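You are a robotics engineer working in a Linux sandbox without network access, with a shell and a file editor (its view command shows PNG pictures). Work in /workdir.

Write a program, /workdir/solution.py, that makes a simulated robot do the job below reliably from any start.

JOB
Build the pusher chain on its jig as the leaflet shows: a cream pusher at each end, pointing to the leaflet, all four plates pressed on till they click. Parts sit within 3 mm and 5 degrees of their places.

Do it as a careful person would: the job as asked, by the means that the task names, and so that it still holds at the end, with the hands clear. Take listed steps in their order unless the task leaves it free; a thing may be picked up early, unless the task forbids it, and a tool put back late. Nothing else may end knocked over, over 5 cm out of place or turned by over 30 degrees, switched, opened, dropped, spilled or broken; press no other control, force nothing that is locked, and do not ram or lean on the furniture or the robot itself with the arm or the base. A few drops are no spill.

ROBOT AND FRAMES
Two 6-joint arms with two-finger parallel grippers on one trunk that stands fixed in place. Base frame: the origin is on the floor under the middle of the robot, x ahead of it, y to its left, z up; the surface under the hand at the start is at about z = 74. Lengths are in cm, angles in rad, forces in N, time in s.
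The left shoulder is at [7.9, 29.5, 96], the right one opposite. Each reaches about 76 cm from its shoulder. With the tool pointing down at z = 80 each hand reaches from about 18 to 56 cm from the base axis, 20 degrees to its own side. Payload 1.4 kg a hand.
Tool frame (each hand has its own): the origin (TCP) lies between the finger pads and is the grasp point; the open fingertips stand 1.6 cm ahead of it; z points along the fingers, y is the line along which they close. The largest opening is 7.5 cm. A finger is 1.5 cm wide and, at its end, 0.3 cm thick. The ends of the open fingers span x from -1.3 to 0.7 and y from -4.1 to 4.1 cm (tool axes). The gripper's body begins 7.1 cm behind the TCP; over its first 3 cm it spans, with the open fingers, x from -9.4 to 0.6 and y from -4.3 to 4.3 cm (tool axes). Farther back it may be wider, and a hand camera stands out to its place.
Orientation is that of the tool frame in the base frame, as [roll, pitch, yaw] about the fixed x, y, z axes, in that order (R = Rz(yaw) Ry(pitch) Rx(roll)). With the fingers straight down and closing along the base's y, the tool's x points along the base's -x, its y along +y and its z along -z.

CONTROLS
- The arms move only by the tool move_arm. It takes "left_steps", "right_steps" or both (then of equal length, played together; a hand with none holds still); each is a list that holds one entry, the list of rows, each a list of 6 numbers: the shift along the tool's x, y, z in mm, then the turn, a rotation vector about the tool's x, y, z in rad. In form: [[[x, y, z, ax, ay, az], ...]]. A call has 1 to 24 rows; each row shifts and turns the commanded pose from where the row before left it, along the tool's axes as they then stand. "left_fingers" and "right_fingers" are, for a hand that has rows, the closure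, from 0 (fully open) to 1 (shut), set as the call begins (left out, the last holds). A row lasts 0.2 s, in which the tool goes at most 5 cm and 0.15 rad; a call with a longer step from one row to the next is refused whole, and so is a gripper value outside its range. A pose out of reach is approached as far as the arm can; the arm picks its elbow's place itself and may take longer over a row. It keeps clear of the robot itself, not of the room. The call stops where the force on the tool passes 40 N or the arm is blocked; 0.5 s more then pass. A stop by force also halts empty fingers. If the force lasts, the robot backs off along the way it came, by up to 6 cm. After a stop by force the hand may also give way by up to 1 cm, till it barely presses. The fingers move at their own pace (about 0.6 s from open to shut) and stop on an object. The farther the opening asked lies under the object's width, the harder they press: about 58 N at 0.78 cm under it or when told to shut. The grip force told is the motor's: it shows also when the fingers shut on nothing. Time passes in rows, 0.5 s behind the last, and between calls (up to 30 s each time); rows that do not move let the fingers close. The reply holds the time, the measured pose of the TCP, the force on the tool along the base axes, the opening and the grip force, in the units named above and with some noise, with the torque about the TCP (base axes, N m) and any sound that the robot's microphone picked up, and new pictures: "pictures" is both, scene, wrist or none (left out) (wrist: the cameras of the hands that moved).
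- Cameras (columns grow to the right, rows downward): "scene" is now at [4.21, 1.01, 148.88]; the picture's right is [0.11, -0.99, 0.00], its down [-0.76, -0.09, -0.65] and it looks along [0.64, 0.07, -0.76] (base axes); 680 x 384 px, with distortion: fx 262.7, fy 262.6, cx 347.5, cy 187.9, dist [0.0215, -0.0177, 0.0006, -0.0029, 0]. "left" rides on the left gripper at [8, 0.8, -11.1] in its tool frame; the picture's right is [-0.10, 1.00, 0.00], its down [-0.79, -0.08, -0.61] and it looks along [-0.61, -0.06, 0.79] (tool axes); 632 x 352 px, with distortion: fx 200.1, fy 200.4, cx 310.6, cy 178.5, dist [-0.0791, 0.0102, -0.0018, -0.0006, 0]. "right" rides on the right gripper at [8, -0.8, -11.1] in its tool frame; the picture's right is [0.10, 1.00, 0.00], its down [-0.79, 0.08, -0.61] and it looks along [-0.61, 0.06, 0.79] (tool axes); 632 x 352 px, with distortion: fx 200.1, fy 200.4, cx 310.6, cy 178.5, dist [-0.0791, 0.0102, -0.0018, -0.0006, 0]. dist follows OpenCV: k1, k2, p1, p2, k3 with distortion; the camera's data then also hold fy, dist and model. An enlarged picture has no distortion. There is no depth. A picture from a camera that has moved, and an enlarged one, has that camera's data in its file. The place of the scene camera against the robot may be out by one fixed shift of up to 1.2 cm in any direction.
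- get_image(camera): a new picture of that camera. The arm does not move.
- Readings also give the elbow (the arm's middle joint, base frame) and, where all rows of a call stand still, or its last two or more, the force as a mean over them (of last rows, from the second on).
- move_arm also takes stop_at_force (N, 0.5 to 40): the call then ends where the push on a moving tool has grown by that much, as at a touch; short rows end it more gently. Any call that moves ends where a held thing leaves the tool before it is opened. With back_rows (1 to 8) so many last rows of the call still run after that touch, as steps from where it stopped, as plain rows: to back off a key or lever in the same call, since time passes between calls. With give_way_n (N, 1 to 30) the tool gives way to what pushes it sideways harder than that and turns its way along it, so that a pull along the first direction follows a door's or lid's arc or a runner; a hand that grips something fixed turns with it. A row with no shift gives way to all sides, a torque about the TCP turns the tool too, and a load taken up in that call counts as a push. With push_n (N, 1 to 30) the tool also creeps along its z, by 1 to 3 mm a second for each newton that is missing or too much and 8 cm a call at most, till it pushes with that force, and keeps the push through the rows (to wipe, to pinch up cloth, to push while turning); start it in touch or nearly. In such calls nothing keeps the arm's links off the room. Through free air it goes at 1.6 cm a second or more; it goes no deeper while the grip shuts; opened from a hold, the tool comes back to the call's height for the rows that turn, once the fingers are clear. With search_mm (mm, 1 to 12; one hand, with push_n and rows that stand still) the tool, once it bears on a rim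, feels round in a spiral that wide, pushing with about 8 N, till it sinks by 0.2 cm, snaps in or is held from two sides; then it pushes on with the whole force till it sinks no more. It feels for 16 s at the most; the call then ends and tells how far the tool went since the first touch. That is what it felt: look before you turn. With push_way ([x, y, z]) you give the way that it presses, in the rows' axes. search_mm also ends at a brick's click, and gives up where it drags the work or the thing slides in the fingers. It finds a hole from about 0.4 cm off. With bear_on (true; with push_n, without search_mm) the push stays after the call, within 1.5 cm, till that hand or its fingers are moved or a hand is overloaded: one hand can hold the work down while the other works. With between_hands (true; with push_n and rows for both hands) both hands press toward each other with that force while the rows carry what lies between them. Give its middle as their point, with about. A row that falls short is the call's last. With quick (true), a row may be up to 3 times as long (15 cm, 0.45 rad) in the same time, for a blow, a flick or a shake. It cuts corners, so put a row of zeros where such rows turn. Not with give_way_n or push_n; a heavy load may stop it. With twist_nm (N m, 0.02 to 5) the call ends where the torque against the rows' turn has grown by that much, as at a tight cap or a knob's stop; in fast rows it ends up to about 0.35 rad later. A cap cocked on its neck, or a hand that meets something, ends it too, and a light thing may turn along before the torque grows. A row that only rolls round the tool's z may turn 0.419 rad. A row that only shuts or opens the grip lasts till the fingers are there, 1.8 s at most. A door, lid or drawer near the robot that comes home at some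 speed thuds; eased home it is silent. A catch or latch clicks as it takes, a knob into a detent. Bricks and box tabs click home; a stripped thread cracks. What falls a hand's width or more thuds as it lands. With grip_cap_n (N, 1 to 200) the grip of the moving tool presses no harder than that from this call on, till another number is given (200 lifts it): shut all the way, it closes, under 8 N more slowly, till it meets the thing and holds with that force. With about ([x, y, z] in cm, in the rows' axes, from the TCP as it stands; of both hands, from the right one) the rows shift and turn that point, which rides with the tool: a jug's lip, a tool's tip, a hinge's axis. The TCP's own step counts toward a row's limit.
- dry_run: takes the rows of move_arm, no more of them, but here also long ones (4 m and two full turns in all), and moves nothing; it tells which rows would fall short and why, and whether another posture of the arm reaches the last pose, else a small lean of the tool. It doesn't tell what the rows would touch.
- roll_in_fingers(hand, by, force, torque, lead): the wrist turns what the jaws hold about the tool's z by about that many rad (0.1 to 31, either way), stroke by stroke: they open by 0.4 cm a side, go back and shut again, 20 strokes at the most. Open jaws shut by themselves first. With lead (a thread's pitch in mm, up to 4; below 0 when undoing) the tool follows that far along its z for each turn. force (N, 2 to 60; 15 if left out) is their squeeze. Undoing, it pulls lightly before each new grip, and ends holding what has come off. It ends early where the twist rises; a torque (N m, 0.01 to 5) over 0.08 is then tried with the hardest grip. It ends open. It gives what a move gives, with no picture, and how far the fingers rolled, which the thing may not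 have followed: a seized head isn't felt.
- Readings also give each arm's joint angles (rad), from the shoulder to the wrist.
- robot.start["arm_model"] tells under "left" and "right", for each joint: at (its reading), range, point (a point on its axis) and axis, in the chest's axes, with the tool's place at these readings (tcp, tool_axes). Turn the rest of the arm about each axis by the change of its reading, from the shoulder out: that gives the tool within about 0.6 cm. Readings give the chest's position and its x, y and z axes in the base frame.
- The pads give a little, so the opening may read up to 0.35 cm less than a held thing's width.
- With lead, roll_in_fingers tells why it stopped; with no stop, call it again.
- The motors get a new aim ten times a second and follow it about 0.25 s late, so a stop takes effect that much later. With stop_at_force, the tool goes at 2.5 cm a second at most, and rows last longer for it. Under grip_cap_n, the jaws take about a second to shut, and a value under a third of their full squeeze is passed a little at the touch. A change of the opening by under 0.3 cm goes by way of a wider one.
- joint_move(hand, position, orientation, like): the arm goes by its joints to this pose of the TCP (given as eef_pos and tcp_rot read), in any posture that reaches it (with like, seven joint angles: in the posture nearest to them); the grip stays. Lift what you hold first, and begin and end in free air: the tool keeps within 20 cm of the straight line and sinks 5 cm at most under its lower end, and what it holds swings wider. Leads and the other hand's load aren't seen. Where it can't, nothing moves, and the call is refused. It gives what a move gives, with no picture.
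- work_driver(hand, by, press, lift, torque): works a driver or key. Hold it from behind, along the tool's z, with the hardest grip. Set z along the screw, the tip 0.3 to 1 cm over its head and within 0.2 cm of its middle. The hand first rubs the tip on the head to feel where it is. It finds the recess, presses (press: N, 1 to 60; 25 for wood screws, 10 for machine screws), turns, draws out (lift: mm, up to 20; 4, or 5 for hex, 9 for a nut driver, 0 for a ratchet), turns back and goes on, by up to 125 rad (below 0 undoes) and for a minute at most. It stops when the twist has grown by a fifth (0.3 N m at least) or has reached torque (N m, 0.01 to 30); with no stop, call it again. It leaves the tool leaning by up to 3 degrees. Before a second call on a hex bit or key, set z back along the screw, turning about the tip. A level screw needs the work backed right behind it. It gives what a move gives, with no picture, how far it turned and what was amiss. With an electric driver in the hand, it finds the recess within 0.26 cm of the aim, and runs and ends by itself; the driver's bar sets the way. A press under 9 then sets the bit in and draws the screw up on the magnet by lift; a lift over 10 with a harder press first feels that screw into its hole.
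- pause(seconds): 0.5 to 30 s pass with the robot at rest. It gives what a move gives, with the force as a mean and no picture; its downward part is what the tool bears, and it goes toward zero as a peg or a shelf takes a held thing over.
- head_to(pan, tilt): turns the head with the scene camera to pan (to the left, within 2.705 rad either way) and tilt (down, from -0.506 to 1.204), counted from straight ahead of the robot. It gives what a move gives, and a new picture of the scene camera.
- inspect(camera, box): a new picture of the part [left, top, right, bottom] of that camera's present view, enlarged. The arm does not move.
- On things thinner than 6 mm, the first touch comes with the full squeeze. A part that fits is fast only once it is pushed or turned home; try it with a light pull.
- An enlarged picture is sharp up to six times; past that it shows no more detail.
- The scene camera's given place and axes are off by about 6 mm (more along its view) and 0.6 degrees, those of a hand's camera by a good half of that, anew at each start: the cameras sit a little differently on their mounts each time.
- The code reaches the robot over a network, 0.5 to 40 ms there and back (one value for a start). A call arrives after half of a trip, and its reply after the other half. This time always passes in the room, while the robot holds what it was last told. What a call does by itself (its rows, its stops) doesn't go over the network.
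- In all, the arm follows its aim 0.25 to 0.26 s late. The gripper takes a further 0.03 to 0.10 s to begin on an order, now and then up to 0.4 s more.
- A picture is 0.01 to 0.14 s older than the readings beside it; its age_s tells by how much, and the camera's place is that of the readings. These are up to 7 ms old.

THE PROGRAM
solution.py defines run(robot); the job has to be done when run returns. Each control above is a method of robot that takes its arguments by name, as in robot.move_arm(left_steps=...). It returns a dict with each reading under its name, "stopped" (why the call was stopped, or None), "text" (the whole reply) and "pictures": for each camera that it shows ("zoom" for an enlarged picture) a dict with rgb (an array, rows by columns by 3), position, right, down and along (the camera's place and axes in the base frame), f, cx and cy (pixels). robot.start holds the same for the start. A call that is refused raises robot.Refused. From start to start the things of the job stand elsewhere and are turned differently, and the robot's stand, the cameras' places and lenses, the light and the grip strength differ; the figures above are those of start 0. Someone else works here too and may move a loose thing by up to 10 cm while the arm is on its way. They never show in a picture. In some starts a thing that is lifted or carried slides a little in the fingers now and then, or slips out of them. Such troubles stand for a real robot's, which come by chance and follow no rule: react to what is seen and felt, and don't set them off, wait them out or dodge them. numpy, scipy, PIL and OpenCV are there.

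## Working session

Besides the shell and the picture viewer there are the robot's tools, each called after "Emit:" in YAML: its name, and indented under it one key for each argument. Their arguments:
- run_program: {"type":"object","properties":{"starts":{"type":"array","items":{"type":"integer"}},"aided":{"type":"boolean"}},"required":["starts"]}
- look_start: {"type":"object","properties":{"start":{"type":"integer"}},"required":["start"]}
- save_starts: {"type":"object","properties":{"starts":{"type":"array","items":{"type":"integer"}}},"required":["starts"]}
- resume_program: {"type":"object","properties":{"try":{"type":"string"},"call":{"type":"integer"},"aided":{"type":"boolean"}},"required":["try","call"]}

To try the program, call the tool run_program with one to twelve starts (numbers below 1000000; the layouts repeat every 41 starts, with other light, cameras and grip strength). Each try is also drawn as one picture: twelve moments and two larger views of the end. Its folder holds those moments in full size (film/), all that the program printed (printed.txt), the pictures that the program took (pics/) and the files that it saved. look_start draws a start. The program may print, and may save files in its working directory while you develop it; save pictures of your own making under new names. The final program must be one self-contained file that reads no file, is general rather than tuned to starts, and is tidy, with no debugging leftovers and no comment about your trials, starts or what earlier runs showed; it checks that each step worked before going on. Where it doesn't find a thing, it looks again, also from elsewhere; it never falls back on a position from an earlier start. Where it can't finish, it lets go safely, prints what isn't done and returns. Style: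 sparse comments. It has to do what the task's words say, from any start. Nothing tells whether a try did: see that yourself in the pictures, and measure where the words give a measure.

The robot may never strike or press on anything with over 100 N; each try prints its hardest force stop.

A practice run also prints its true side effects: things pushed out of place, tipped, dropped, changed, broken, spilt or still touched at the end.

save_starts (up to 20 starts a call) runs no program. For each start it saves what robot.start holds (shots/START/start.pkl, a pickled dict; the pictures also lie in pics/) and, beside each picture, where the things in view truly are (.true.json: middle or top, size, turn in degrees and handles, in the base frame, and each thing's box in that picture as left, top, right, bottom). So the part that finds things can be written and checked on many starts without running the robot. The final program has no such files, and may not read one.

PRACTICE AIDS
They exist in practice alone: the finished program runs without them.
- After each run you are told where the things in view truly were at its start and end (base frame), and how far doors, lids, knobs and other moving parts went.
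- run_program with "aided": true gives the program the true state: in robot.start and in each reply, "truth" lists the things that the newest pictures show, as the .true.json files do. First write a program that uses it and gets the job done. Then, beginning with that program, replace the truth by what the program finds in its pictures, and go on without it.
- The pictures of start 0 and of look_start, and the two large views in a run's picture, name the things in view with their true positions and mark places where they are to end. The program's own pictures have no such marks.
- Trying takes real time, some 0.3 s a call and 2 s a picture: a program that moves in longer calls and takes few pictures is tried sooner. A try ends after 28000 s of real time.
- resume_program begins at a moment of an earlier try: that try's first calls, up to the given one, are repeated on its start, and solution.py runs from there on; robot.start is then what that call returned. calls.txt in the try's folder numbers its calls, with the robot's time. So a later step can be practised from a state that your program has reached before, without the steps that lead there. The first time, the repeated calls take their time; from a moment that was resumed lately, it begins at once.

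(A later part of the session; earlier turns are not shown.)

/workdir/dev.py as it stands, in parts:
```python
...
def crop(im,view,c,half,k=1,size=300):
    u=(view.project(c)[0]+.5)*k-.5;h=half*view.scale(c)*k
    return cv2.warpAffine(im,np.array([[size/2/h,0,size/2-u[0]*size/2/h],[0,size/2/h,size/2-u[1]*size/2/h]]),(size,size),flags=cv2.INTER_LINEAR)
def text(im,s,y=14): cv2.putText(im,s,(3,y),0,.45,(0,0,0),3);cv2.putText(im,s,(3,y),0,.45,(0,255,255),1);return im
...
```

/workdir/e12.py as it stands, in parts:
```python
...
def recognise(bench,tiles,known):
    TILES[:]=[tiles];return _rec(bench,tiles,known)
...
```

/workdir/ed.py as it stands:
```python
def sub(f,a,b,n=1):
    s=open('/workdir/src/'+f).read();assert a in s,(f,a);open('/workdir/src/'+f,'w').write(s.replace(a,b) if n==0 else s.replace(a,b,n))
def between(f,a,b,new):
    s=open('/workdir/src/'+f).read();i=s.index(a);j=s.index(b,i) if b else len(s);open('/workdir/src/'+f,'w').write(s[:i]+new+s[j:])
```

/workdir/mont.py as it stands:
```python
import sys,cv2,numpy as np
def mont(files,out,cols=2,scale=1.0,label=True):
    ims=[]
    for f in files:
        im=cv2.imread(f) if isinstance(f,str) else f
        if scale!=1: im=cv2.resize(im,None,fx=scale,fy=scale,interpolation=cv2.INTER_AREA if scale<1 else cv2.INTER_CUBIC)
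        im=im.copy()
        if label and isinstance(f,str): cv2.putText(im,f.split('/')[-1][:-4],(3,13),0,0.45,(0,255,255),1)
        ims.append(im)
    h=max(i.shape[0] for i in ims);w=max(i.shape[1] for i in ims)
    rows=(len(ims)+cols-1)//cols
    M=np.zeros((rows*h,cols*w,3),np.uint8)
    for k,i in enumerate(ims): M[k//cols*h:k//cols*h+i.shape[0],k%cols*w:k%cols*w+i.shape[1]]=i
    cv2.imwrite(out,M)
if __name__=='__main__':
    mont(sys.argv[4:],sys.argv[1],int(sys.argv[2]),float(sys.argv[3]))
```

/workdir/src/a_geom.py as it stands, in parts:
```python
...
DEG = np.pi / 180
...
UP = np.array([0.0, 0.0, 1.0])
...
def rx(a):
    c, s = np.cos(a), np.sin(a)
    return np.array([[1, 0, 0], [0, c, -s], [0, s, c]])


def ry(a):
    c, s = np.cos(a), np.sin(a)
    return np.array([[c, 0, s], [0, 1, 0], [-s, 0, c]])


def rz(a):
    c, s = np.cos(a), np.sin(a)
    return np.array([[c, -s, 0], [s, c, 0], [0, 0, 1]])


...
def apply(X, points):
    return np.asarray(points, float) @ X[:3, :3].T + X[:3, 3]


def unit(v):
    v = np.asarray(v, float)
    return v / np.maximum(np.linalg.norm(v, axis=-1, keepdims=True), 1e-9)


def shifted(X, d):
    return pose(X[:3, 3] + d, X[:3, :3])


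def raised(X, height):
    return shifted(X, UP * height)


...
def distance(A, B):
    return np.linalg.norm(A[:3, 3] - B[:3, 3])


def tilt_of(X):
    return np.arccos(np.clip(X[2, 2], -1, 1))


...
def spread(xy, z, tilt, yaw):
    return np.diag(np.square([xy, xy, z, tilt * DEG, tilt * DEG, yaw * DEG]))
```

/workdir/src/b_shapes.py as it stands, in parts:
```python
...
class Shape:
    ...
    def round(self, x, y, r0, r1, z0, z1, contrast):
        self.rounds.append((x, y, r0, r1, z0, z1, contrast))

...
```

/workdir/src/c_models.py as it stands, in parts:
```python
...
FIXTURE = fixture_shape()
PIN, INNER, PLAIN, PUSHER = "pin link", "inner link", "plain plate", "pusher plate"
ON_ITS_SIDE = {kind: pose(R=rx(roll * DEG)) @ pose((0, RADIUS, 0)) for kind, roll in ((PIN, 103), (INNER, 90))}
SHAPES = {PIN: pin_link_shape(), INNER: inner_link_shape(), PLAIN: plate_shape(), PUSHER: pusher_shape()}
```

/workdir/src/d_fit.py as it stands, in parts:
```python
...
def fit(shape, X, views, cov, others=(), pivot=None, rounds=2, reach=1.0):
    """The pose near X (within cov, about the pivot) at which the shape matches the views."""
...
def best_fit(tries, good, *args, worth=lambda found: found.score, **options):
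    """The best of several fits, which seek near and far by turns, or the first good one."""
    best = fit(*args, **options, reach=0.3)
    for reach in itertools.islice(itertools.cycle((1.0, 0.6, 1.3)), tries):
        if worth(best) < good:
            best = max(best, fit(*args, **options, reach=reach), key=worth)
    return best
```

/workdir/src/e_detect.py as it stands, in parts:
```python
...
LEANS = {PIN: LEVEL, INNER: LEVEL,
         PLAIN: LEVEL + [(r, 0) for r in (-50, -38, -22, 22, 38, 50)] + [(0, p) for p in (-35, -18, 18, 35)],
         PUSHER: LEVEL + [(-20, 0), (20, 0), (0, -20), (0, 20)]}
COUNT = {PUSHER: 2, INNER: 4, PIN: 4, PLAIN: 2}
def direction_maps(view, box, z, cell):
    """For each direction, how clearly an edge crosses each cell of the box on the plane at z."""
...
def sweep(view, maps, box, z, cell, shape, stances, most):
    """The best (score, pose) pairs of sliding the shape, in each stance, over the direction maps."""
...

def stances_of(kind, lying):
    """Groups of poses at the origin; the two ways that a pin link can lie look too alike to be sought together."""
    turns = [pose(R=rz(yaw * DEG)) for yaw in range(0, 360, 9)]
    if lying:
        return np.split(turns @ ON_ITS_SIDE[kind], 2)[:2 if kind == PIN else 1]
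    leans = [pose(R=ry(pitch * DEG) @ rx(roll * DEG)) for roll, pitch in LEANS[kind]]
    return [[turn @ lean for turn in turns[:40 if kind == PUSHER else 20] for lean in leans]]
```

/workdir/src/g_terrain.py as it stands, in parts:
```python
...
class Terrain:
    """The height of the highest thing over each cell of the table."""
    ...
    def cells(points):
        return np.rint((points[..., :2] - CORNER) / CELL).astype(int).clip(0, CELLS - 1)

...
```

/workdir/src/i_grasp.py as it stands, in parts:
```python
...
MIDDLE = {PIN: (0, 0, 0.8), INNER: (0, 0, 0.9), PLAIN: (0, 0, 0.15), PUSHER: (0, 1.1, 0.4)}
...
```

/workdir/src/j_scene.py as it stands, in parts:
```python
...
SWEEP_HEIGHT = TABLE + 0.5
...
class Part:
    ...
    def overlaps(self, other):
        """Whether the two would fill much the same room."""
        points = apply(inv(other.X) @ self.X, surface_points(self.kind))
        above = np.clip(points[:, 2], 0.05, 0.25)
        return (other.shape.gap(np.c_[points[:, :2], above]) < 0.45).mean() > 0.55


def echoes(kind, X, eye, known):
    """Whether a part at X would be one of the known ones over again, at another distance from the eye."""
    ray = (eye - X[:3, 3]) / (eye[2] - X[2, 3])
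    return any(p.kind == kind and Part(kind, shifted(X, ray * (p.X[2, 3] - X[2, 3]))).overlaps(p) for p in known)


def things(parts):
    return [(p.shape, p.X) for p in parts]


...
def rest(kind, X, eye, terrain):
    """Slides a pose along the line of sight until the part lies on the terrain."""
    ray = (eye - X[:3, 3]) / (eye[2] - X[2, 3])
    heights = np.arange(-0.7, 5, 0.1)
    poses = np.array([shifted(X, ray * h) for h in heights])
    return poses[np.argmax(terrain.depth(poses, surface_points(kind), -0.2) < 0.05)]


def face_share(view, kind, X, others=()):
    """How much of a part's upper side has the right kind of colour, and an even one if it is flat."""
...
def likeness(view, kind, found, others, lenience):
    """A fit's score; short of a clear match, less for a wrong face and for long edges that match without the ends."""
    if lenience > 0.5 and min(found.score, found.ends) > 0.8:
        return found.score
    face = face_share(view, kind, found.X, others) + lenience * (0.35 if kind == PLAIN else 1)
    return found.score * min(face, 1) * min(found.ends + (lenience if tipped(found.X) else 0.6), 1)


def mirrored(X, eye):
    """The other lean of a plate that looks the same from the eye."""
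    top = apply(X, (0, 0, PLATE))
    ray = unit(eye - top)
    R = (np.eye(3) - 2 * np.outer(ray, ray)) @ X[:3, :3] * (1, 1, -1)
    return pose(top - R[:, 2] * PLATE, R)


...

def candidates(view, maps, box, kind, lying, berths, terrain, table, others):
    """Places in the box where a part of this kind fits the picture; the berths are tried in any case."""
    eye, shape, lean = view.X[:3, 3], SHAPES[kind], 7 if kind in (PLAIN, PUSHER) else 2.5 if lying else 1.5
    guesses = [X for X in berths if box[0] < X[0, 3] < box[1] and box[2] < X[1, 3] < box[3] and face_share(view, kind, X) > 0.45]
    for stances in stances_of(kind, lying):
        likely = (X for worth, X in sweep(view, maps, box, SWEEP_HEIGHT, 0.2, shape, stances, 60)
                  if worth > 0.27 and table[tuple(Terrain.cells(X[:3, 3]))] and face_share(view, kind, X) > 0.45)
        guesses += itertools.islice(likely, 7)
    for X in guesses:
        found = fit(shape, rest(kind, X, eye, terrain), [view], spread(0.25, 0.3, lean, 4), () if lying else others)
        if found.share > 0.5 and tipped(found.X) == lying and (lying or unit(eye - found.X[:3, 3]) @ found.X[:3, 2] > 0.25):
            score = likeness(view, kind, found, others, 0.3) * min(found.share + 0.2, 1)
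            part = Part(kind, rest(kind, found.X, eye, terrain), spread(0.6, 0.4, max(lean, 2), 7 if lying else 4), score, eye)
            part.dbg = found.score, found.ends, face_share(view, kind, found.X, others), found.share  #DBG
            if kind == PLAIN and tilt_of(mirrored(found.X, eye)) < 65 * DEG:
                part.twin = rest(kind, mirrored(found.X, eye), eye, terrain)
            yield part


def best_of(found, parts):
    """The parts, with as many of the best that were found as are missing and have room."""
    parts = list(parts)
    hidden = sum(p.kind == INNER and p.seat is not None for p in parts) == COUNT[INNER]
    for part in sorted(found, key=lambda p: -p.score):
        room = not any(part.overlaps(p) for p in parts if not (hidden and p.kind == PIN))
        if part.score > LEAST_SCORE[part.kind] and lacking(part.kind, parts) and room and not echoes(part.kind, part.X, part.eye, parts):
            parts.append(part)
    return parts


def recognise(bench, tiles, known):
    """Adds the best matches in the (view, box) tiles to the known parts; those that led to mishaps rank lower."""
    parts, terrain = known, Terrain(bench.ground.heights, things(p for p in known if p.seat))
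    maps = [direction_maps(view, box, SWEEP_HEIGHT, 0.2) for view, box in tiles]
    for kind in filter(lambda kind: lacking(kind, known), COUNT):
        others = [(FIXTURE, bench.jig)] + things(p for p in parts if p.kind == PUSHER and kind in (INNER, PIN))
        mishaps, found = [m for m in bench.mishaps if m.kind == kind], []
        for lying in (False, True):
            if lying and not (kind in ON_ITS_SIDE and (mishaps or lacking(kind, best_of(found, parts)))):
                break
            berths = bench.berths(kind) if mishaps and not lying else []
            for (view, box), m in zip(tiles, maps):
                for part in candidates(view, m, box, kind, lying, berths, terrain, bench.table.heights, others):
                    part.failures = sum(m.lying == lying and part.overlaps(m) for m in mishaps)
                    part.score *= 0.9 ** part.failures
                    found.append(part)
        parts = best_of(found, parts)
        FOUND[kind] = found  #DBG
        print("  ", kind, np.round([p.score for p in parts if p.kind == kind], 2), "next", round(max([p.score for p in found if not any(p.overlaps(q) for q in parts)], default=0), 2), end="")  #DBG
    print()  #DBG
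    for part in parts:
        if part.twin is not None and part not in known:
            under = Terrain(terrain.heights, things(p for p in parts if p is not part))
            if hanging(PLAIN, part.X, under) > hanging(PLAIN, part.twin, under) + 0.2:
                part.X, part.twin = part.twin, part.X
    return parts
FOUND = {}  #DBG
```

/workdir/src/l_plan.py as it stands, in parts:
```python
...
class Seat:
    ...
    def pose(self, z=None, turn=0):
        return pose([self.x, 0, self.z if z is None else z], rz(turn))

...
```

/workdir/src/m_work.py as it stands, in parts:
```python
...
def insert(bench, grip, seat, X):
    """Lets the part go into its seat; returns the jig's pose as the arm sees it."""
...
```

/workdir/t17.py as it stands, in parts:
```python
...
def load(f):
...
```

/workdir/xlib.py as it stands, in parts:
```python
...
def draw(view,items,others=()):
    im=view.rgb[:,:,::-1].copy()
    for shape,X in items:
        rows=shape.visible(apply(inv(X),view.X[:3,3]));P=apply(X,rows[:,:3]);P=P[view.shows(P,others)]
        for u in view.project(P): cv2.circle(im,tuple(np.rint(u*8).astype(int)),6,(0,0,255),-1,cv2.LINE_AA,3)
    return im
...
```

View /tmp/m.png

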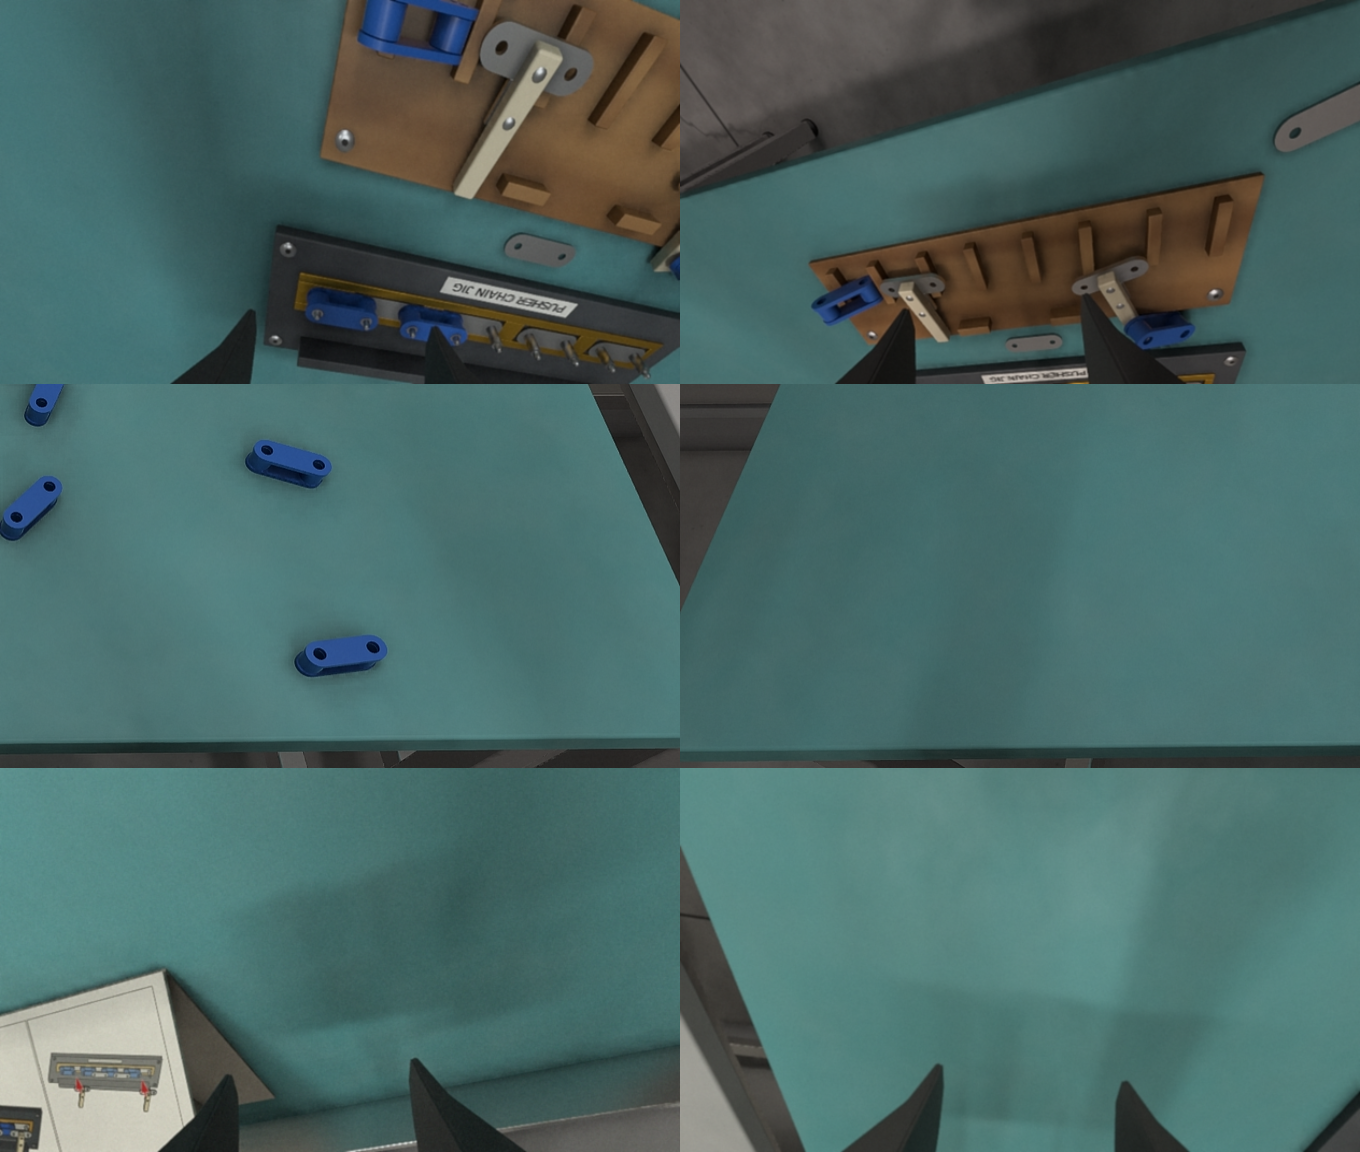

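```bash
cd /workdir; ls runs/023_start*/drop*.pkl | tr '\n' ' '; cat > /tmp/d1.py <<'E'
exec(open('/workdir/t17.py').read().split("if __name__")[0])
f=sys.argv[1];d,b,tiles=load(f);kind=d['kind']
known=b.parts+[Part(k,X,None) for k,X in d['parts'] if k!=kind and not any(distance(X,p.X)<.01 for p in b.parts)]
t=[t for t in d['truth'] if t['name']==kind and t['tilt']>20 and t['tilt']<160][0];c=np.array(t['centre']);_p(t)
ims=[]
terrain=Terrain(b.ground.heights,things(b.parts))
for v,box in tiles:
    if not(box[0]<c[0]<box[1] and box[2]<c[1]<box[3]):continue
    m=direction_maps(v,box,SWEEP_HEIGHT,.2);items=[]
    for st in stances_of(kind,True):
        for k,(w,X) in enumerate(sweep(v,m,box,SWEEP_HEIGHT,.2,SHAPES[kind],st,60)):
            R=rest(kind,X,v.X[:3,3],terrain)
            if np.linalg.norm((apply(R,MIDDLE[kind])-c)[:2])<2.2:
                F=fit(SHAPES[kind],R,[v],spread(.25,.3,2.5,4))
                _p(v.hand,k,round(w,2),'face',round(face_share(v,kind,X),2),'table',b.table.heights[tuple(Terrain.cells(X[:3,3]))],apply(R,MIDDLE[kind]),'fit',np.array([F.score,F.ends,F.share,face_share(v,kind,F.X)]));items.append((SHAPES[kind],F.X))
    ims.append(crop(draw(v,items[:1],2),v,c,6,2,400))
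cv2.imwrite('/tmp/m.png',np.hstack(ims))
E
python /tmp/d1.py runs/023_start3/drop2.pkl
```

```text
runs/023_start0/drop2.pkl runs/023_start3/drop1.pkl runs/023_start3/drop2.pkl runs/023_start4/drop1.pkl runs/023_start4/drop2.pkl runs/023_start4/drop3.pkl runs/023_start5/drop1.pkl runs/023_start5/drop2.pkl runs/023_start5/drop3.pkl runs/023_start6/drop1.pkl runs/023_start6/drop2.pkl runs/023_start6/drop3.pkl runs/023_start7/drop1.pkl runs/023_start7/drop2.pkl runs/023_start7/drop3.pkl {'name': 'inner link', 'centre': [36.8, -13.0, 76.3], 'size': [5.2, 1.8, 1.8], 'yaw': 92.0, 'tilt': 89, 'foot_top_z': [74.3, 78.3]}
True 0 0.68 face 1.0 table 1.0 [ 37.26  -13.562  76.5  ] fit [0.399 0.169 1.    1.   ]
True 15 0.46 face 0.0 table 1.0 [ 34.793 -13.893  76.5  ] fit [0.522 0.065 1.    0.   ]
True 16 0.45 face 0.5 table 1.0 [ 36.878 -11.656  76.5  ] fit [0.168 0.063 1.    0.5  ]
True 20 0.44 face 0.0 table 1.0 [ 34.793 -12.369  76.5  ] fit [0.518 0.028 1.    0.   ]
True 0 0.53 face 0.5 table 1.0 [ 37.381 -12.811  76.5  ] fit [0.289 0.179 1.    0.5  ]
True 2 0.51 face 0.67 table 1.0 [ 38.313 -14.305  76.5  ] fit [0.185 0.144 1.    0.5  ]
True 5 0.48 face 0.5 table 1.0 [ 36.076 -13.373  76.5  ] fit [0.175 0.078 1.    0.5  ]
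True 10 0.44 face 0.25 table 1.0 [ 36.635 -15.051  76.5  ] fit [0.157 0.105 1.    0.333]
True 0 0.75 face 1.0 table 1.0 [ 37.235 -13.787  76.5  ] fit [0.506 0.317 1.    1.   ]
True 9 0.61 face 0.0 table 1.0 [ 35.133 -13.787  76.5  ] fit [0.405 0.068 1.    0.   ]
True 11 0.58 face 0.08 table 1.0 [ 37.044 -11.876  76.5  ] fit [0.406 0.063 1.    0.083]
True 14 0.56 face 0.0 table 1.0 [ 35.133 -12.449  76.5  ] fit [0.433 0.035 1.    0.   ]
False 0 0.77 face 1.0 table 1.0 [ 37.135 -13.502  76.5  ] fit [0.628 0.235 1.    1.   ]
False 23 0.43 face 0.33 table 1.0 [ 36.524 -15.15   76.5  ] fit [0.179 0.212 1.    0.5  ]
```

View /tmp/m.png

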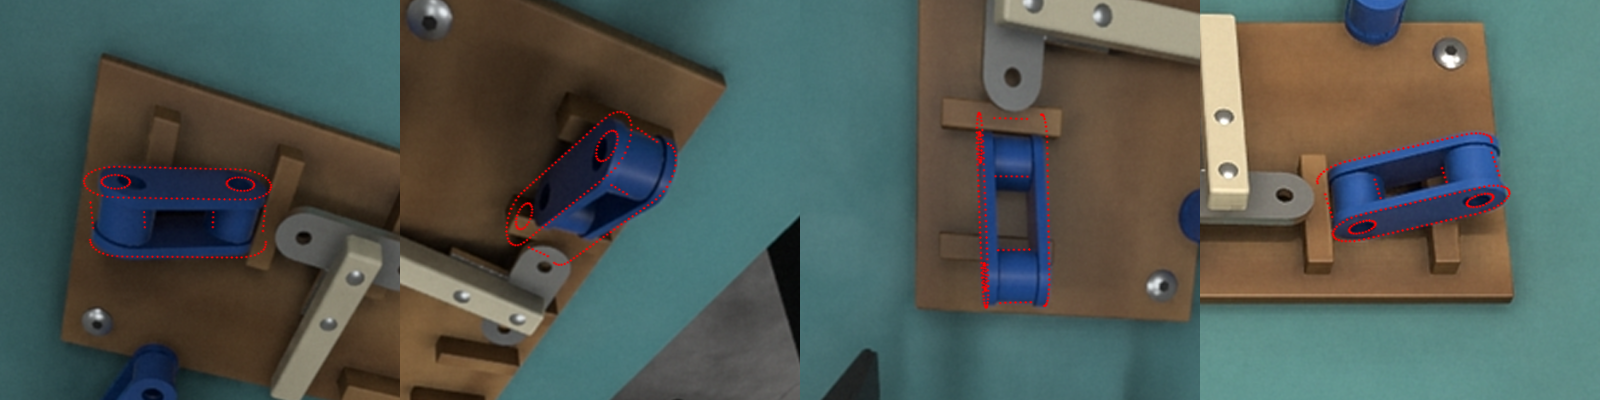

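```bash
cd /workdir; cat > t19.py <<'E'
"""benchmark of link recognition after drops: t19.py part(0|1) [all]"""
exec(open('/workdir/t17.py').read().split("if __name__")[0])
OFF={'pin link':[0,0,1.4],'inner link':[0,0,.9]}
fs=[]
for f in sorted(glob.glob('/workdir/runs/02[1-9]_start*/drop*.pkl')):
    idx=f+'.idx'
    if not os.path.exists(idx):
        d=pickle.load(open(f,'rb'));pickle.dump((d['kind'],[t for t in d['truth'] if t['name']==d['kind']]),open(idx,'wb'))
    kind,ts=pickle.load(open(idx,'rb'))
    if kind in OFF and (any(9<t['tilt']<171 for t in ts)!=('level' in sys.argv)):fs.append(f)
only=[a for a in sys.argv[2:] if '_' in a]
if only:fs=[f for f in fs if any(a in f for a in only)]
for f in fs[int(sys.argv[1])::2] if sys.argv[1]!='a' else fs:
    d,b,tiles=load(f);kind=d['kind'];t0=time.time()
    known=b.parts+[Part(k,X,None) for k,X in d['parts'] if k!=kind and not any(distance(X,p.X)<.01 for p in b.parts)]
    keep=dict(COUNT);COUNT.update({k:0 for k in COUNT if k!=kind});COUNT[INNER]=4 if kind==INNER or True else 0
    COUNT[INNER]=4;known2=known+([] if kind==INNER else [Part(INNER,pose((0,0,0)))]*4)
    parts=recognise(b,tiles,known2);COUNT.update(keep)
    ts=[t for t in d['truth'] if t['name']==kind];out=[]
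    fold=lambda a:min(a,180-a) if kind==INNER else a
    def err(p,t):return np.linalg.norm((apply(p.X,OFF[kind])-t['centre']+(np.r_[d['jig'][:2,3],0]*0))[:2]-DJ),abs(fold(tilt_of(p.X)/DEG)-fold(t['tilt']))
    mine=[p for p in parts if p.kind==kind]
    ds=[min((apply(p.X,OFF[kind])[:2]-t['centre'][:2] for t in ts),key=np.linalg.norm) for p in mine];ds=[x for x in ds if np.linalg.norm(x)<1.6];DJ=np.median(ds,0) if ds else np.zeros(2)
    good=lambda p,t:err(p,t)[0]<1.1 and err(p,t)[1]<14
    for t in ts:
        hit=[p for p in mine if good(p,t)];best=max([p.score for p in FOUND[kind] if good(p,t)],default=0)
        if 9<t['tilt']<171 or not hit:out.append(f"{'ok' if hit else 'MISS'}(tilt {t['tilt']} {best:.2f})")
    out+=[f'FALSE({p.score:.2f} tilt {tilt_of(p.X)/DEG:.0f} off {min(err(p,t)[0] for t in ts):.1f})' for p in mine if not any(good(p,t) for t in ts)]
    ghost=max([p.score for p in FOUND[kind] if min(err(p,t)[0] for t in ts)>2.5 and not any(p.overlaps(q) for q in parts) and not echoes(kind,p.X,p.eye,parts)],default=0)
    _p(f[14:-4],kind[:3],len(tiles),f'{time.time()-t0:.0f}s',*out,f'ghost {ghost:.2f}',flush=True)
E
(python t19.py 0 > /tmp/a0.txt 2>&1 & python t19.py 1 > /tmp/a1.txt 2>&1; wait; sort /tmp/a0.txt /tmp/a1.txt)
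```

```text
            ~~~~~~~~~~~^^^^^^^^^^^^^^^^
    kind,ts=pickle.load(open(idx,'rb'))
  File "/workdir/t19.py", line 9, in <module>
021_start1/drop2 pin 9 8s MISS(tilt 103 0.47) ghost 0.43
021_start1/drop4 pin 9 8s MISS(tilt 97 0.36) ghost 0.43
021_start3/drop1 inn 9 3s ok(tilt 90 0.66) ghost 0.25
022_start0/drop2 pin 12 9s MISS(tilt 97 0.48) FALSE(0.60 tilt 107 off 1.8) ghost 0.45
022_start1/drop2 pin 12 10s ok(tilt 13 0.64) ok(tilt 105 0.84) ghost 0.48
022_start2/drop1 pin 12 9s ok(tilt 105 0.86) ghost 0.35
022_start4/drop1 pin 12 9s ok(tilt 105 0.56) ghost 0.47
022_start5/drop3 inn 12 5s ok(tilt 90 0.56) ghost 0.26
022_start6/drop2 pin 12 12s ok(tilt 110 0.60) ghost 0.38
023_start0/drop2 pin 12 11s ok(tilt 98 0.57) ghost 0.37
023_start3/drop2 inn 12 4s MISS(tilt 89 0.33) ghost 0.24
023_start4/drop2 pin 12 10s ok(tilt 95 0.53) ghost 0.34
023_start5/drop2 inn 12 4s MISS(tilt 158 0.52) FALSE(0.89 tilt 1 off 0.2) ghost 0.20
023_start6/drop1 pin 12 9s ok(tilt 111 0.78) ghost 0.45
023_start6/drop3 inn 12 3s ok(tilt 80 0.73) ghost 0.18
023_start7/drop2 inn 12 3s ok(tilt 90 0.67) ghost 0.27
EOFError: Ran out of input
Traceback (most recent call last):
```

```bash
cd /workdir; python t19.py 0 > /tmp/a0.txt 2>&1; sort /tmp/a0.txt /tmp/a1.txt | grep -v -E 'Error|Trace|File|~~|idx' > /tmp/base.txt; cat /tmp/a0.txt
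```

```text
021_start1/drop1 pin 9 6s MISS(tilt 103 0.46) ghost 0.41
021_start1/drop3 pin 9 5s ok(tilt 12 0.85) ghost 0.40
021_start1/drop5 pin 9 5s MISS(tilt 97 0.37) ghost 0.43
021_start3/drop2 inn 9 2s ok(tilt 90 0.62) ghost 0.26
022_start1/drop1 pin 12 13s ok(tilt 13 0.53) ghost 0.44
022_start1/drop3 inn 12 5s ok(tilt 90 0.81) ghost 0.22
022_start3/drop3 inn 12 5s ok(tilt 88 0.56) ghost 0.29
022_start5/drop2 inn 12 4s ok(tilt 170 0.88) ghost 0.26
022_start6/drop1 pin 12 12s ok(tilt 113 0.58) ghost 0.37
022_start7/drop1 pin 12 10s ok(tilt 105 0.53) ghost 0.30
023_start3/drop1 inn 12 2s ok(tilt 83 0.55) ghost 0.26
023_start4/drop1 pin 12 11s MISS(tilt 0 0.00) MISS(tilt 0 0.00) MISS(tilt 0 0.00) MISS(tilt 105 0.19) FALSE(0.78 tilt 1 off 1.8) FALSE(0.74 tilt 1 off 1.7) FALSE(0.69 tilt 0 off 1.8) ghost 0.40
023_start4/drop3 inn 12 4s ok(tilt 90 0.88) MISS(tilt 0 0.80) ghost 0.27
023_start5/drop3 inn 12 4s MISS(tilt 158 0.00) MISS(tilt 69 0.00) FALSE(0.71 tilt 1 off 0.4) ghost 0.20
023_start6/drop2 pin 12 12s ok(tilt 110 0.57) ghost 0.37
023_start7/drop1 pin 12 12s MISS(tilt 105 0.44) ghost 0.38
```

```bash
cd /workdir; cp -r src bak/src_c9a; cat > /tmp/p3.py <<'E'
import sys;sys.path.insert(0,'/workdir')
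from ed import *
between('e_detect.py','def stances_of',None,'''def stances_of(kind, tumbled):
    """Groups of poses at the origin; the ways in which a tumbled link can lie look too alike to be sought together."""
    def stances(yaws, leans):
        return [pose(R=rz(yaw * DEG) @ ry(pitch * DEG) @ rx(roll * DEG)) for yaw in yaws for roll, pitch in leans]

    if not tumbled:
        return [stances(range(0, 360 if kind == PUSHER else 180, 9), LEANS[kind])]
    rolls = (0, 25, 50), (tilt_of(ON_ITS_SIDE[kind]) / DEG,)
    groups = [stances(range(a, a + 180, 9), list(itertools.product(r, (-20, 0, 20)))) for r in rolls for a in (0, 180)]
    return [[shifted(X, UP - apply(X, MIDDLE[kind])) for X in group] for group in groups]


''')
between('j_scene.py','def candidates','def best_of','''def candidates(view, maps, box, kind, tumbled, berths, terrain, table, others):
    """Places in the box where a part of this kind fits the picture; the berths are tried in any case."""
    eye, shape, lean = view.X[:3, 3], SHAPES[kind], 7 if tumbled or kind in (PLAIN, PUSHER) else 1.5
    guesses = [X for X in berths if box[0] < X[0, 3] < box[1] and box[2] < X[1, 3] < box[3] and face_share(view, kind, X) > 0.45]
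    for stances in stances_of(kind, tumbled):
        likely = (X for worth, X in sweep(view, maps, box, SWEEP_HEIGHT, 0.2, shape, stances, 60)
                  if worth > 0.27 and table[tuple(Terrain.cells(X[:3, 3]))] and face_share(view, kind, X) > 0.45)
        guesses += itertools.islice(likely, 4 if tumbled else 7)
    for X in guesses:
        X, slack = rest(kind, X, eye, terrain), spread(0.25, 0.3, lean, 4)
        found = fit(shape, X, [view], slack, () if tumbled else others, apply(X, MIDDLE[kind]) if tumbled else None)
        if tumbled and found.score > 0.33:
            again = best_fit(2, 0.75, shape, found.X, [view], slack, pivot=apply(found.X, MIDDLE[kind]))
            found = max(found, again, key=lambda f: f.score)
        if found.share > 0.5 and (tumbled or unit(eye - found.X[:3, 3]) @ found.X[:3, 2] > 0.25):
            score = likeness(view, kind, found, others, 0.3) * min(found.share + 0.2, 1)
            part = Part(kind, rest(kind, found.X, eye, terrain), spread(0.6, 0.4, max(lean, 2), 7 if tumbled else 4), score, eye)
            part.dbg = found.score, found.ends, face_share(view, kind, found.X, others), found.share  #DBG
            if kind == PLAIN and tilt_of(mirrored(found.X, eye)) < 65 * DEG:
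                part.twin = rest(kind, mirrored(found.X, eye), eye, terrain)
            yield part


''')
sub('j_scene.py','''        for lying in (False, True):
            if lying and not''','''        for tumbled in (False, True):
            if tumbled and not''')
sub('j_scene.py','if mishaps and not lying else','if mishaps and not tumbled else')
sub('j_scene.py','kind, lying, berths, terrain, bench','kind, tumbled, berths, terrain, bench')
sub('j_scene.py','m.lying == lying and','m.lying == part.lying and')
E
python /tmp/p3.py; (python t19.py 0 > /tmp/a0.txt 2>&1 & python t19.py 1 > /tmp/a1.txt 2>&1; wait; sort /tmp/a0.txt /tmp/a1.txt)
```

```text
Still running in the background as job /tmp/bash_jobs.1000/19ac3f68ec12 (pid 10930).
```

```bash
sort /tmp/a0.txt /tmp/a1.txt; uptime
```

```text
021_start1/drop1 pin 9 33s MISS(tilt 103 0.47) FALSE(0.56 tilt 15 off 11.5) ghost 0.50
021_start1/drop2 pin 9 33s MISS(tilt 103 0.47) FALSE(0.50 tilt 50 off 26.5) ghost 0.47
021_start1/drop3 pin 9 30s ok(tilt 12 0.88) ghost 0.51
021_start1/drop4 pin 9 28s MISS(tilt 97 0.12) FALSE(0.49 tilt 52 off 27.3) ghost 0.47
021_start1/drop5 pin 9 34s MISS(tilt 97 0.00) FALSE(0.49 tilt 52 off 18.5) ghost 0.49
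021_start3/drop1 inn 9 18s ok(tilt 90 0.59) ghost 0.28
021_start3/drop2 inn 9 19s ok(tilt 90 0.64) ghost 0.29
022_start0/drop2 pin 12 47s MISS(tilt 97 0.44) FALSE(0.62 tilt 110 off 1.8) ghost 0.58
022_start1/drop1 pin 12 47s ok(tilt 13 0.76) ghost 0.50
022_start1/drop2 pin 12 42s ok(tilt 13 0.76) MISS(tilt 105 0.60) FALSE(0.91 tilt 117 off 1.2) ghost 0.50
022_start1/drop3 inn 12 33s ok(tilt 90 0.82) ghost 0.33
022_start2/drop1 pin 12 47s ok(tilt 105 0.89) ghost 0.51
022_start3/drop3 inn 12 32s MISS(tilt 88 0.59) FALSE(0.69 tilt 122 off 4.1) ghost 0.34
022_start4/drop1 pin 12 49s ok(tilt 105 0.56) ghost 0.49
022_start5/drop2 inn 12 28s ok(tilt 170 0.90) ghost 0.46
022_start5/drop3 inn 12 32s ok(tilt 90 0.56) ghost 0.25
022_start6/drop1 pin 12 51s ok(tilt 113 0.58) ghost 0.55
022_start6/drop2 pin 12 45s ok(tilt 110 0.61) ghost 0.56
022_start7/drop1 pin 12 46s MISS(tilt 105 0.39) FALSE(0.54 tilt 56 off 23.0) ghost 0.50
023_start0/drop2 pin 12 46s MISS(tilt 98 0.55) FALSE(0.56 tilt 49 off 25.8) ghost 0.52
023_start3/drop1 inn 12 24s ok(tilt 83 0.77) ghost 0.27
023_start3/drop2 inn 12 27s ok(tilt 89 0.87) ghost 0.27
023_start4/drop1 pin 12 50s MISS(tilt 0 0.00) MISS(tilt 0 0.00) MISS(tilt 0 0.00) MISS(tilt 105 0.28) FALSE(0.78 tilt 1 off 1.8) FALSE(0.74 tilt 1 off 1.7) FALSE(0.69 tilt 1 off 1.8) FALSE(0.56 tilt 20 off 5.6) ghost 0.53
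023_start4/drop2 pin 12 43s ok(tilt 95 0.57) ghost 0.56
023_start4/drop3 inn 12 26s ok(tilt 90 0.89) MISS(tilt 0 0.81) ghost 0.28
023_start5/drop2 inn 12 25s MISS(tilt 158 0.90) FALSE(0.92 tilt 7 off 0.2) ghost 0.19
023_start5/drop3 inn 12 29s ok(tilt 158 0.87) ok(tilt 69 0.41) ghost 0.18
023_start6/drop1 pin 12 48s ok(tilt 111 0.79) ghost 0.54
023_start6/drop2 pin 12 45s ok(tilt 110 0.60) ghost 0.53
023_start6/drop3 inn 12 31s ok(tilt 80 0.75) ghost 0.42
023_start7/drop1 pin 12 51s MISS(tilt 105 0.42) FALSE(0.52 tilt 56 off 18.5) ghost 0.52
 17:44:04 up 11:42,  0 users,  load average: 2.33, 2.26, 1.86
```

```bash
cd /workdir; kill -- -$(cat /tmp/bash_jobs.1000/19ac3f68ec12/pid) 2>/dev/null; cat > t20.py <<'E'
"""caches single-view tumbled candidates for drops with hand tiles: t20.py 0|1"""
exec(open('/workdir/t17.py').read().split("if __name__")[0])
fs=[]
for f in sorted(glob.glob('/workdir/runs/02[2-9]_start*/drop*.pkl')):
    kind,ts=pickle.load(open(f+'.idx','rb'))
    if kind in (PIN,INNER) and any(9<t['tilt']<171 for t in ts):fs.append(f)
if __name__=='__main__':
  for f in fs[int(sys.argv[1])::2]:
    d,b,tiles=load(f);kind=d['kind'];terrain=Terrain(b.ground.heights,things(b.parts));out=[]
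    for i,(v,box) in enumerate(tiles[:3]):
        m=direction_maps(v,box,SWEEP_HEIGHT,.2)
        for tum in (False,True):
            out+=[(i,tum,p.X,p.score,p.dbg) for p in candidates(v,m,box,kind,tum,[],terrain,b.table.heights,[(FIXTURE,b.jig)])]
    pickle.dump(out,open(f+'.cand','wb'))
E
time (python t20.py 0 & python t20.py 1; wait)
cat > t21.py <<'E'
exec(open('/workdir/t20.py').read().split("if __name__=='__main__':\n  for f in fs[int")[0])
OFF={'pin link':[0,0,1.4],'inner link':[0,0,.9]}
def cross(kind,X,views,others):
    shape=SHAPES[kind];piv=apply(X,MIDDLE[kind])
    X=best_fit(2,.7,shape,X,views,spread(.35,.4,8,6),others,piv,rounds=3).X
    fits=[(v,fit(shape,X,[v],spread(.1,.1,1,1),others,apply(X,MIDDLE[kind]),rounds=1)) for v in views]
    w=np.array([f.share for v,f in fits])
    return X,np.array([likeness(v,kind,f,others,.5) for v,f in fits])@w/max(w.sum(),len(w)*.6)
ims=[]
for f in fs[int(sys.argv[1])::2]:
    d,b,tiles=load(f);kind=d['kind'];t0=time.time();C=sorted(pickle.load(open(f+'.cand','rb')),key=lambda c:-c[3])
    known=b.parts+[Part(k,X,None) for k,X in d['parts'] if k!=kind and not any(distance(X,p.X)<.01 for p in b.parts)]
    ts=[t for t in d['truth'] if t['name']==kind];views=[v for v,_ in tiles[:3]];res=[]
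    others=[(FIXTURE,raised(b.jig,-.25))]+[(p.shape,raised(p.X,-.25)) for p in known]
    C=[c for c in C if not any(Part(kind,c[2]).overlaps(p) for p in b.parts)][:14]
    for i,tum,X,s,dbg in C:
        Y,s2=cross(kind,X,views,others);t=min(ts,key=lambda t:np.linalg.norm(apply(Y,OFF[kind])-t['centre']))
        e=apply(Y,OFF[kind])-t['centre'];res.append((s2,s,np.linalg.norm(e[:2]),tilt_of(Y)/DEG,t['tilt'],Y))
    res.sort(key=lambda r:-r[0]);res=[r for r in res if not(r[4]<9 and r[2]<2)]
    near=[r for r in res if r[2]<2.5];far=[r for r in res if r[2]>=2.5]
    _p(f[14:-4],kind[:3],f'{time.time()-t0:.0f}s',*[f'[{r[0]:.2f}<{r[1]:.2f} off {r[2]:.1f} tilt {r[3]:.0f}/{r[4]}]' for r in near[:3]],'ghost',*[f'{r[0]:.2f}<{r[1]:.2f}' for r in far[:2]],flush=True)
    if res and kind==PIN:
        Y=res[0][5];ims.append(text(np.hstack([crop(draw(v,[(SHAPES[kind],Y)],2),v,apply(Y,MIDDLE[kind]),4.5,2,240) for v in views]),f[14:-4]))
cv2.imwrite(f'/tmp/c{sys.argv[1]}.png',np.vstack(ims))
E
python t21.py 0 > /tmp/a0.txt 2>&1 & python t21.py 1 > /tmp/a1.txt 2>&1; wait; sort /tmp/a0.txt /tmp/a1.txt
```

```text
022_start0/drop2 pin 10s [0.59<0.44 off 0.6 tilt 98/97] [0.40<0.64 off 1.9 tilt 114/97] [0.25<0.44 off 2.4 tilt 17/0] ghost 0.31<0.37 0.30<0.43
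022_start1/drop1 pin 10s [0.66<0.67 off 0.5 tilt 14/13] [0.52<0.67 off 0.5 tilt 14/13] [0.49<0.51 off 0.7 tilt 15/13] ghost 0.20<0.26 0.19<0.31
022_start1/drop2 pin 11s [0.73<0.59 off 0.3 tilt 107/105] [0.46<0.91 off 1.9 tilt 115/105] [0.44<0.65 off 2.3 tilt 113/105] ghost 0.34<0.35 0.21<0.21
022_start1/drop3 inn 14s [0.71<0.81 off 0.7 tilt 89/90] [0.71<0.47 off 0.7 tilt 89/90] [0.70<0.45 off 0.7 tilt 91/90] ghost
022_start2/drop1 pin 13s [0.68<0.48 off 0.6 tilt 107/105] [0.67<0.39 off 0.7 tilt 109/105] [0.66<0.89 off 0.6 tilt 109/105] ghost 0.30<0.40 0.30<0.26
022_start3/drop3 inn 14s [0.53<0.49 off 0.7 tilt 94/88] [0.52<0.49 off 0.7 tilt 86/88] [0.52<0.28 off 0.7 tilt 86/88] ghost 0.15<0.24 0.15<0.19
022_start4/drop1 pin 13s [0.53<0.47 off 1.7 tilt 104/105] [0.51<0.39 off 1.5 tilt 100/105] ghost 0.39<0.49 0.35<0.32
022_start5/drop2 inn 18s [0.79<0.80 off 0.5 tilt 11/170] [0.79<0.77 off 0.5 tilt 11/170] [0.79<0.88 off 0.5 tilt 11/170] ghost 0.18<0.46
022_start5/drop3 inn 19s [0.29<0.56 off 2.4 tilt 3/180] [0.26<0.60 off 2.4 tilt 3/0] [0.26<0.60 off 2.4 tilt 3/0] ghost 0.28<0.54 0.21<0.43
022_start6/drop1 pin 14s [0.54<0.59 off 1.0 tilt 112/113] [0.54<0.55 off 1.0 tilt 112/113] [0.34<0.44 off 1.3 tilt 125/113] ghost 0.36<0.38 0.32<0.42
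022_start6/drop2 pin 10s [0.65<0.61 off 1.0 tilt 110/110] [0.65<0.60 off 1.0 tilt 110/110] [0.65<0.56 off 1.0 tilt 110/110] ghost 0.37<0.40 0.36<0.51
022_start7/drop1 pin 10s [0.51<0.39 off 0.6 tilt 109/105] [0.50<0.39 off 0.6 tilt 109/105] [0.24<0.35 off 0.8 tilt 131/105] ghost 0.34<0.40 0.33<0.38
023_start0/drop2 pin 11s [0.57<0.42 off 0.6 tilt 97/98] [0.57<0.56 off 0.6 tilt 97/98] [0.57<0.41 off 0.6 tilt 97/98] ghost 0.32<0.30 0.32<0.31
023_start3/drop1 inn 13s [0.74<0.50 off 0.5 tilt 97/83] [0.74<0.77 off 0.5 tilt 97/83] [0.74<0.73 off 0.5 tilt 97/83] ghost 0.11<0.13 0.10<0.12
023_start3/drop2 inn 20s [0.76<0.82 off 0.7 tilt 90/89] [0.76<0.68 off 0.7 tilt 90/89] [0.76<0.73 off 0.7 tilt 90/89] ghost
023_start4/drop1 pin 16s [0.53<0.45 off 1.5 tilt 105/105] [0.53<0.42 off 1.5 tilt 105/105] [0.51<0.38 off 1.5 tilt 103/105] ghost 0.40<0.40 0.34<0.40
023_start4/drop2 pin 19s [0.64<0.57 off 1.5 tilt 97/95] [0.45<0.34 off 1.6 tilt 86/95] [0.35<0.43 off 1.3 tilt 74/95] ghost 0.26<0.30 0.22<0.35
023_start4/drop3 inn 21s [0.80<0.87 off 1.5 tilt 86/90] [0.79<0.89 off 1.5 tilt 86/90] [0.79<0.70 off 1.5 tilt 86/90] ghost 0.19<0.37 0.19<0.43
023_start5/drop2 inn 24s [0.87<0.92 off 0.4 tilt 24/158] [0.87<0.89 off 0.4 tilt 24/158] [0.87<0.65 off 0.4 tilt 24/158] ghost
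023_start5/drop3 inn 24s [0.59<0.37 off 0.6 tilt 72/69] [0.23<0.51 off 2.0 tilt 3/0] [0.23<0.51 off 2.0 tilt 3/0] ghost 0.33<0.41 0.25<0.26
023_start6/drop1 pin 12s [0.70<0.57 off 0.9 tilt 111/111] [0.70<0.52 off 0.9 tilt 111/111] [0.70<0.57 off 0.9 tilt 111/111] ghost 0.38<0.45 0.34<0.55
023_start6/drop2 pin 14s [0.63<0.52 off 1.0 tilt 110/110] [0.63<0.42 off 1.0 tilt 110/110] [0.63<0.42 off 1.0 tilt 110/110] ghost 0.46<0.42 0.40<0.43
023_start6/drop3 inn 23s [0.76<0.73 off 1.0 tilt 96/80] [0.76<0.66 off 1.0 tilt 96/80] [0.76<0.72 off 1.0 tilt 96/80] ghost 0.28<0.38 0.28<0.34
023_start7/drop1 pin 16s [0.50<0.43 off 0.3 tilt 102/105] [0.50<0.40 off 0.3 tilt 102/105] [0.49<0.42 off 0.3 tilt 102/105] ghost 0.29<0.38 0.28<0.44
023_start7/drop2 inn 9s [0.57<0.35 off 0.3 tilt 88/90] [0.57<0.58 off 0.3 tilt 88/90] [0.57<0.34 off 0.3 tilt 88/90] ghost
real	2m7.819s
user	4m2.644s
sys	0m0.628s
```

```bash
cd /workdir
f=runs/023_start71/log.txt; n=$(grep -n 'STOP' $f | cut -d: -f1); sed -n "$n,$((n+36))p" $f | grep -v '^$' | cut -c1-330; python mont.py /tmp/m.png 3 0.8 runs/023_start71/v09{2,3,4,5,6,7}.jpg
```

```text
STOP stopped in row 4 (right hand): the force on the tool passed its limit at 43 N (the readings are from after the stop); the commanded pose is now the measured one [ 0.78  0.54  2.35  0.32  2.11 -1.55] []
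Setback: the right arm fell short: stopped in row 4 (right hand): the force on the tool passed its limit at 43 N (the readings are from after the stop); the commanded pose is now the measured one
   servo 0 [-0.27  0.14  0.58 -0.39 -0.33 -0.29]
   pusher plate [0.9  0.89] next 0.47
   plain plate [0.92 0.87] next 0.58
  part pusher plate [ 29.29 -10.21  75.62] tilt 24 score 0.90
  part pusher plate [23.79  8.12 75.12] tilt 14 score 0.89
  part plain plate [ 22.77 -16.78  74.19] tilt 7 score 0.87
[95] locate plain plate [0.97 0.96] ends 0.96 face 1.00 share 1.00 tilt 2.7 z 73.88 d [-0.97 -0.2  -3.14  4.08  2.3  -0.07]
== plain plate [ 22.68 -16.8 ] right w5.4/5.4 pitch 20 to [ 34.92 -18.84  74.  ] cost 6.6
   servo 1 [-0.71  0.85  3.8  -0.47  0.12  0.23]
   servo 1 [ 0.32  0.44  1.36 -0.48  0.04 -0.04]
[96] locate plain plate [0.99] ends 0.98 face 1.00 share 1.00 tilt 0.1 z 73.89 d [-0.82 -0.14  0.11  0.73  2.56  0.09]
   servo 2 [ 0.55 -0.27  1.62 -0.37 -0.13  0.08]
   servo 4 [-0.02 -0.7  -4.08 -0.76 -0.52 -0.04]
blocked [0.02 0.7  3.08]
Setback: the fingers do not get round the plain plate
   pusher plate [0.9 0.9] next 0.48
   plain plate [0.92 0.79] next 0.58
  part pusher plate [ 29.29 -10.21  75.62] tilt 24 score 0.90
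  part pusher plate [23.78  8.12 75.13] tilt 14 score 0.90
  part plain plate [ 22.78 -16.76  74.41] tilt 9 score 0.79
[97] locate plain plate [1.   0.99] ends 0.99 face 1.00 share 1.00 tilt 0.1 z 73.92 d [-1.17 -0.16 -4.84  9.39  0.71 -0.29]
== plain plate [ 22.67 -16.78] right w5.4/5.4 pitch 15 to [ 30.67 -18.3   74.  ] cost 6.0
   servo 1 [ 1.2   0.58  2.48 -0.29 -0.16 -0.02]
   servo 0 [ 0.15  0.32 -0.02 -0.45  0.15 -0.08]
[98] locate plain plate [0.98] ends 0.97 face 1.00 share 1.00 tilt 0.4 z 73.91 d [-0.85 -0.46 -0.12 -0.08 -0.26  0.07]
   servo 0 [ 0.24  0.5   0.92 -0.51 -0.16  0.  ]
   servo 4 [-0.47 -0.11 -2.41 -0.27 -0.49  0.24]
shut gap 5.1 for 5.4 touches True miss [-0.27 -0.34  1.43  0.25  0.6  -0.11] F [ 1.74 -2.18 13.93]
[99] in hand 0.99 share 0.87 gap 5.1 d [-0.77  0.11  1.19 -0.14 -0.16  0.1 ]
   servo 2 [-0.81 -1.68  0.15 -0.14  0.25 -0.19]
[100] in hand 0.97 share 0.87 gap 5.1 d [ 0.07  0.1   0.16  0.4  -0.59  0.2 ]
   servo 0 [ 0.89 -0.77 -1.04  0.13 -0.01 -0.11]
[101] locate plain plate [0.97] ends 0.97 face 1.00 share 1.00 tilt 0.6 z 73.99 d [ 1.25  2.57 -0.15  0.52  0.24  0.24]
```

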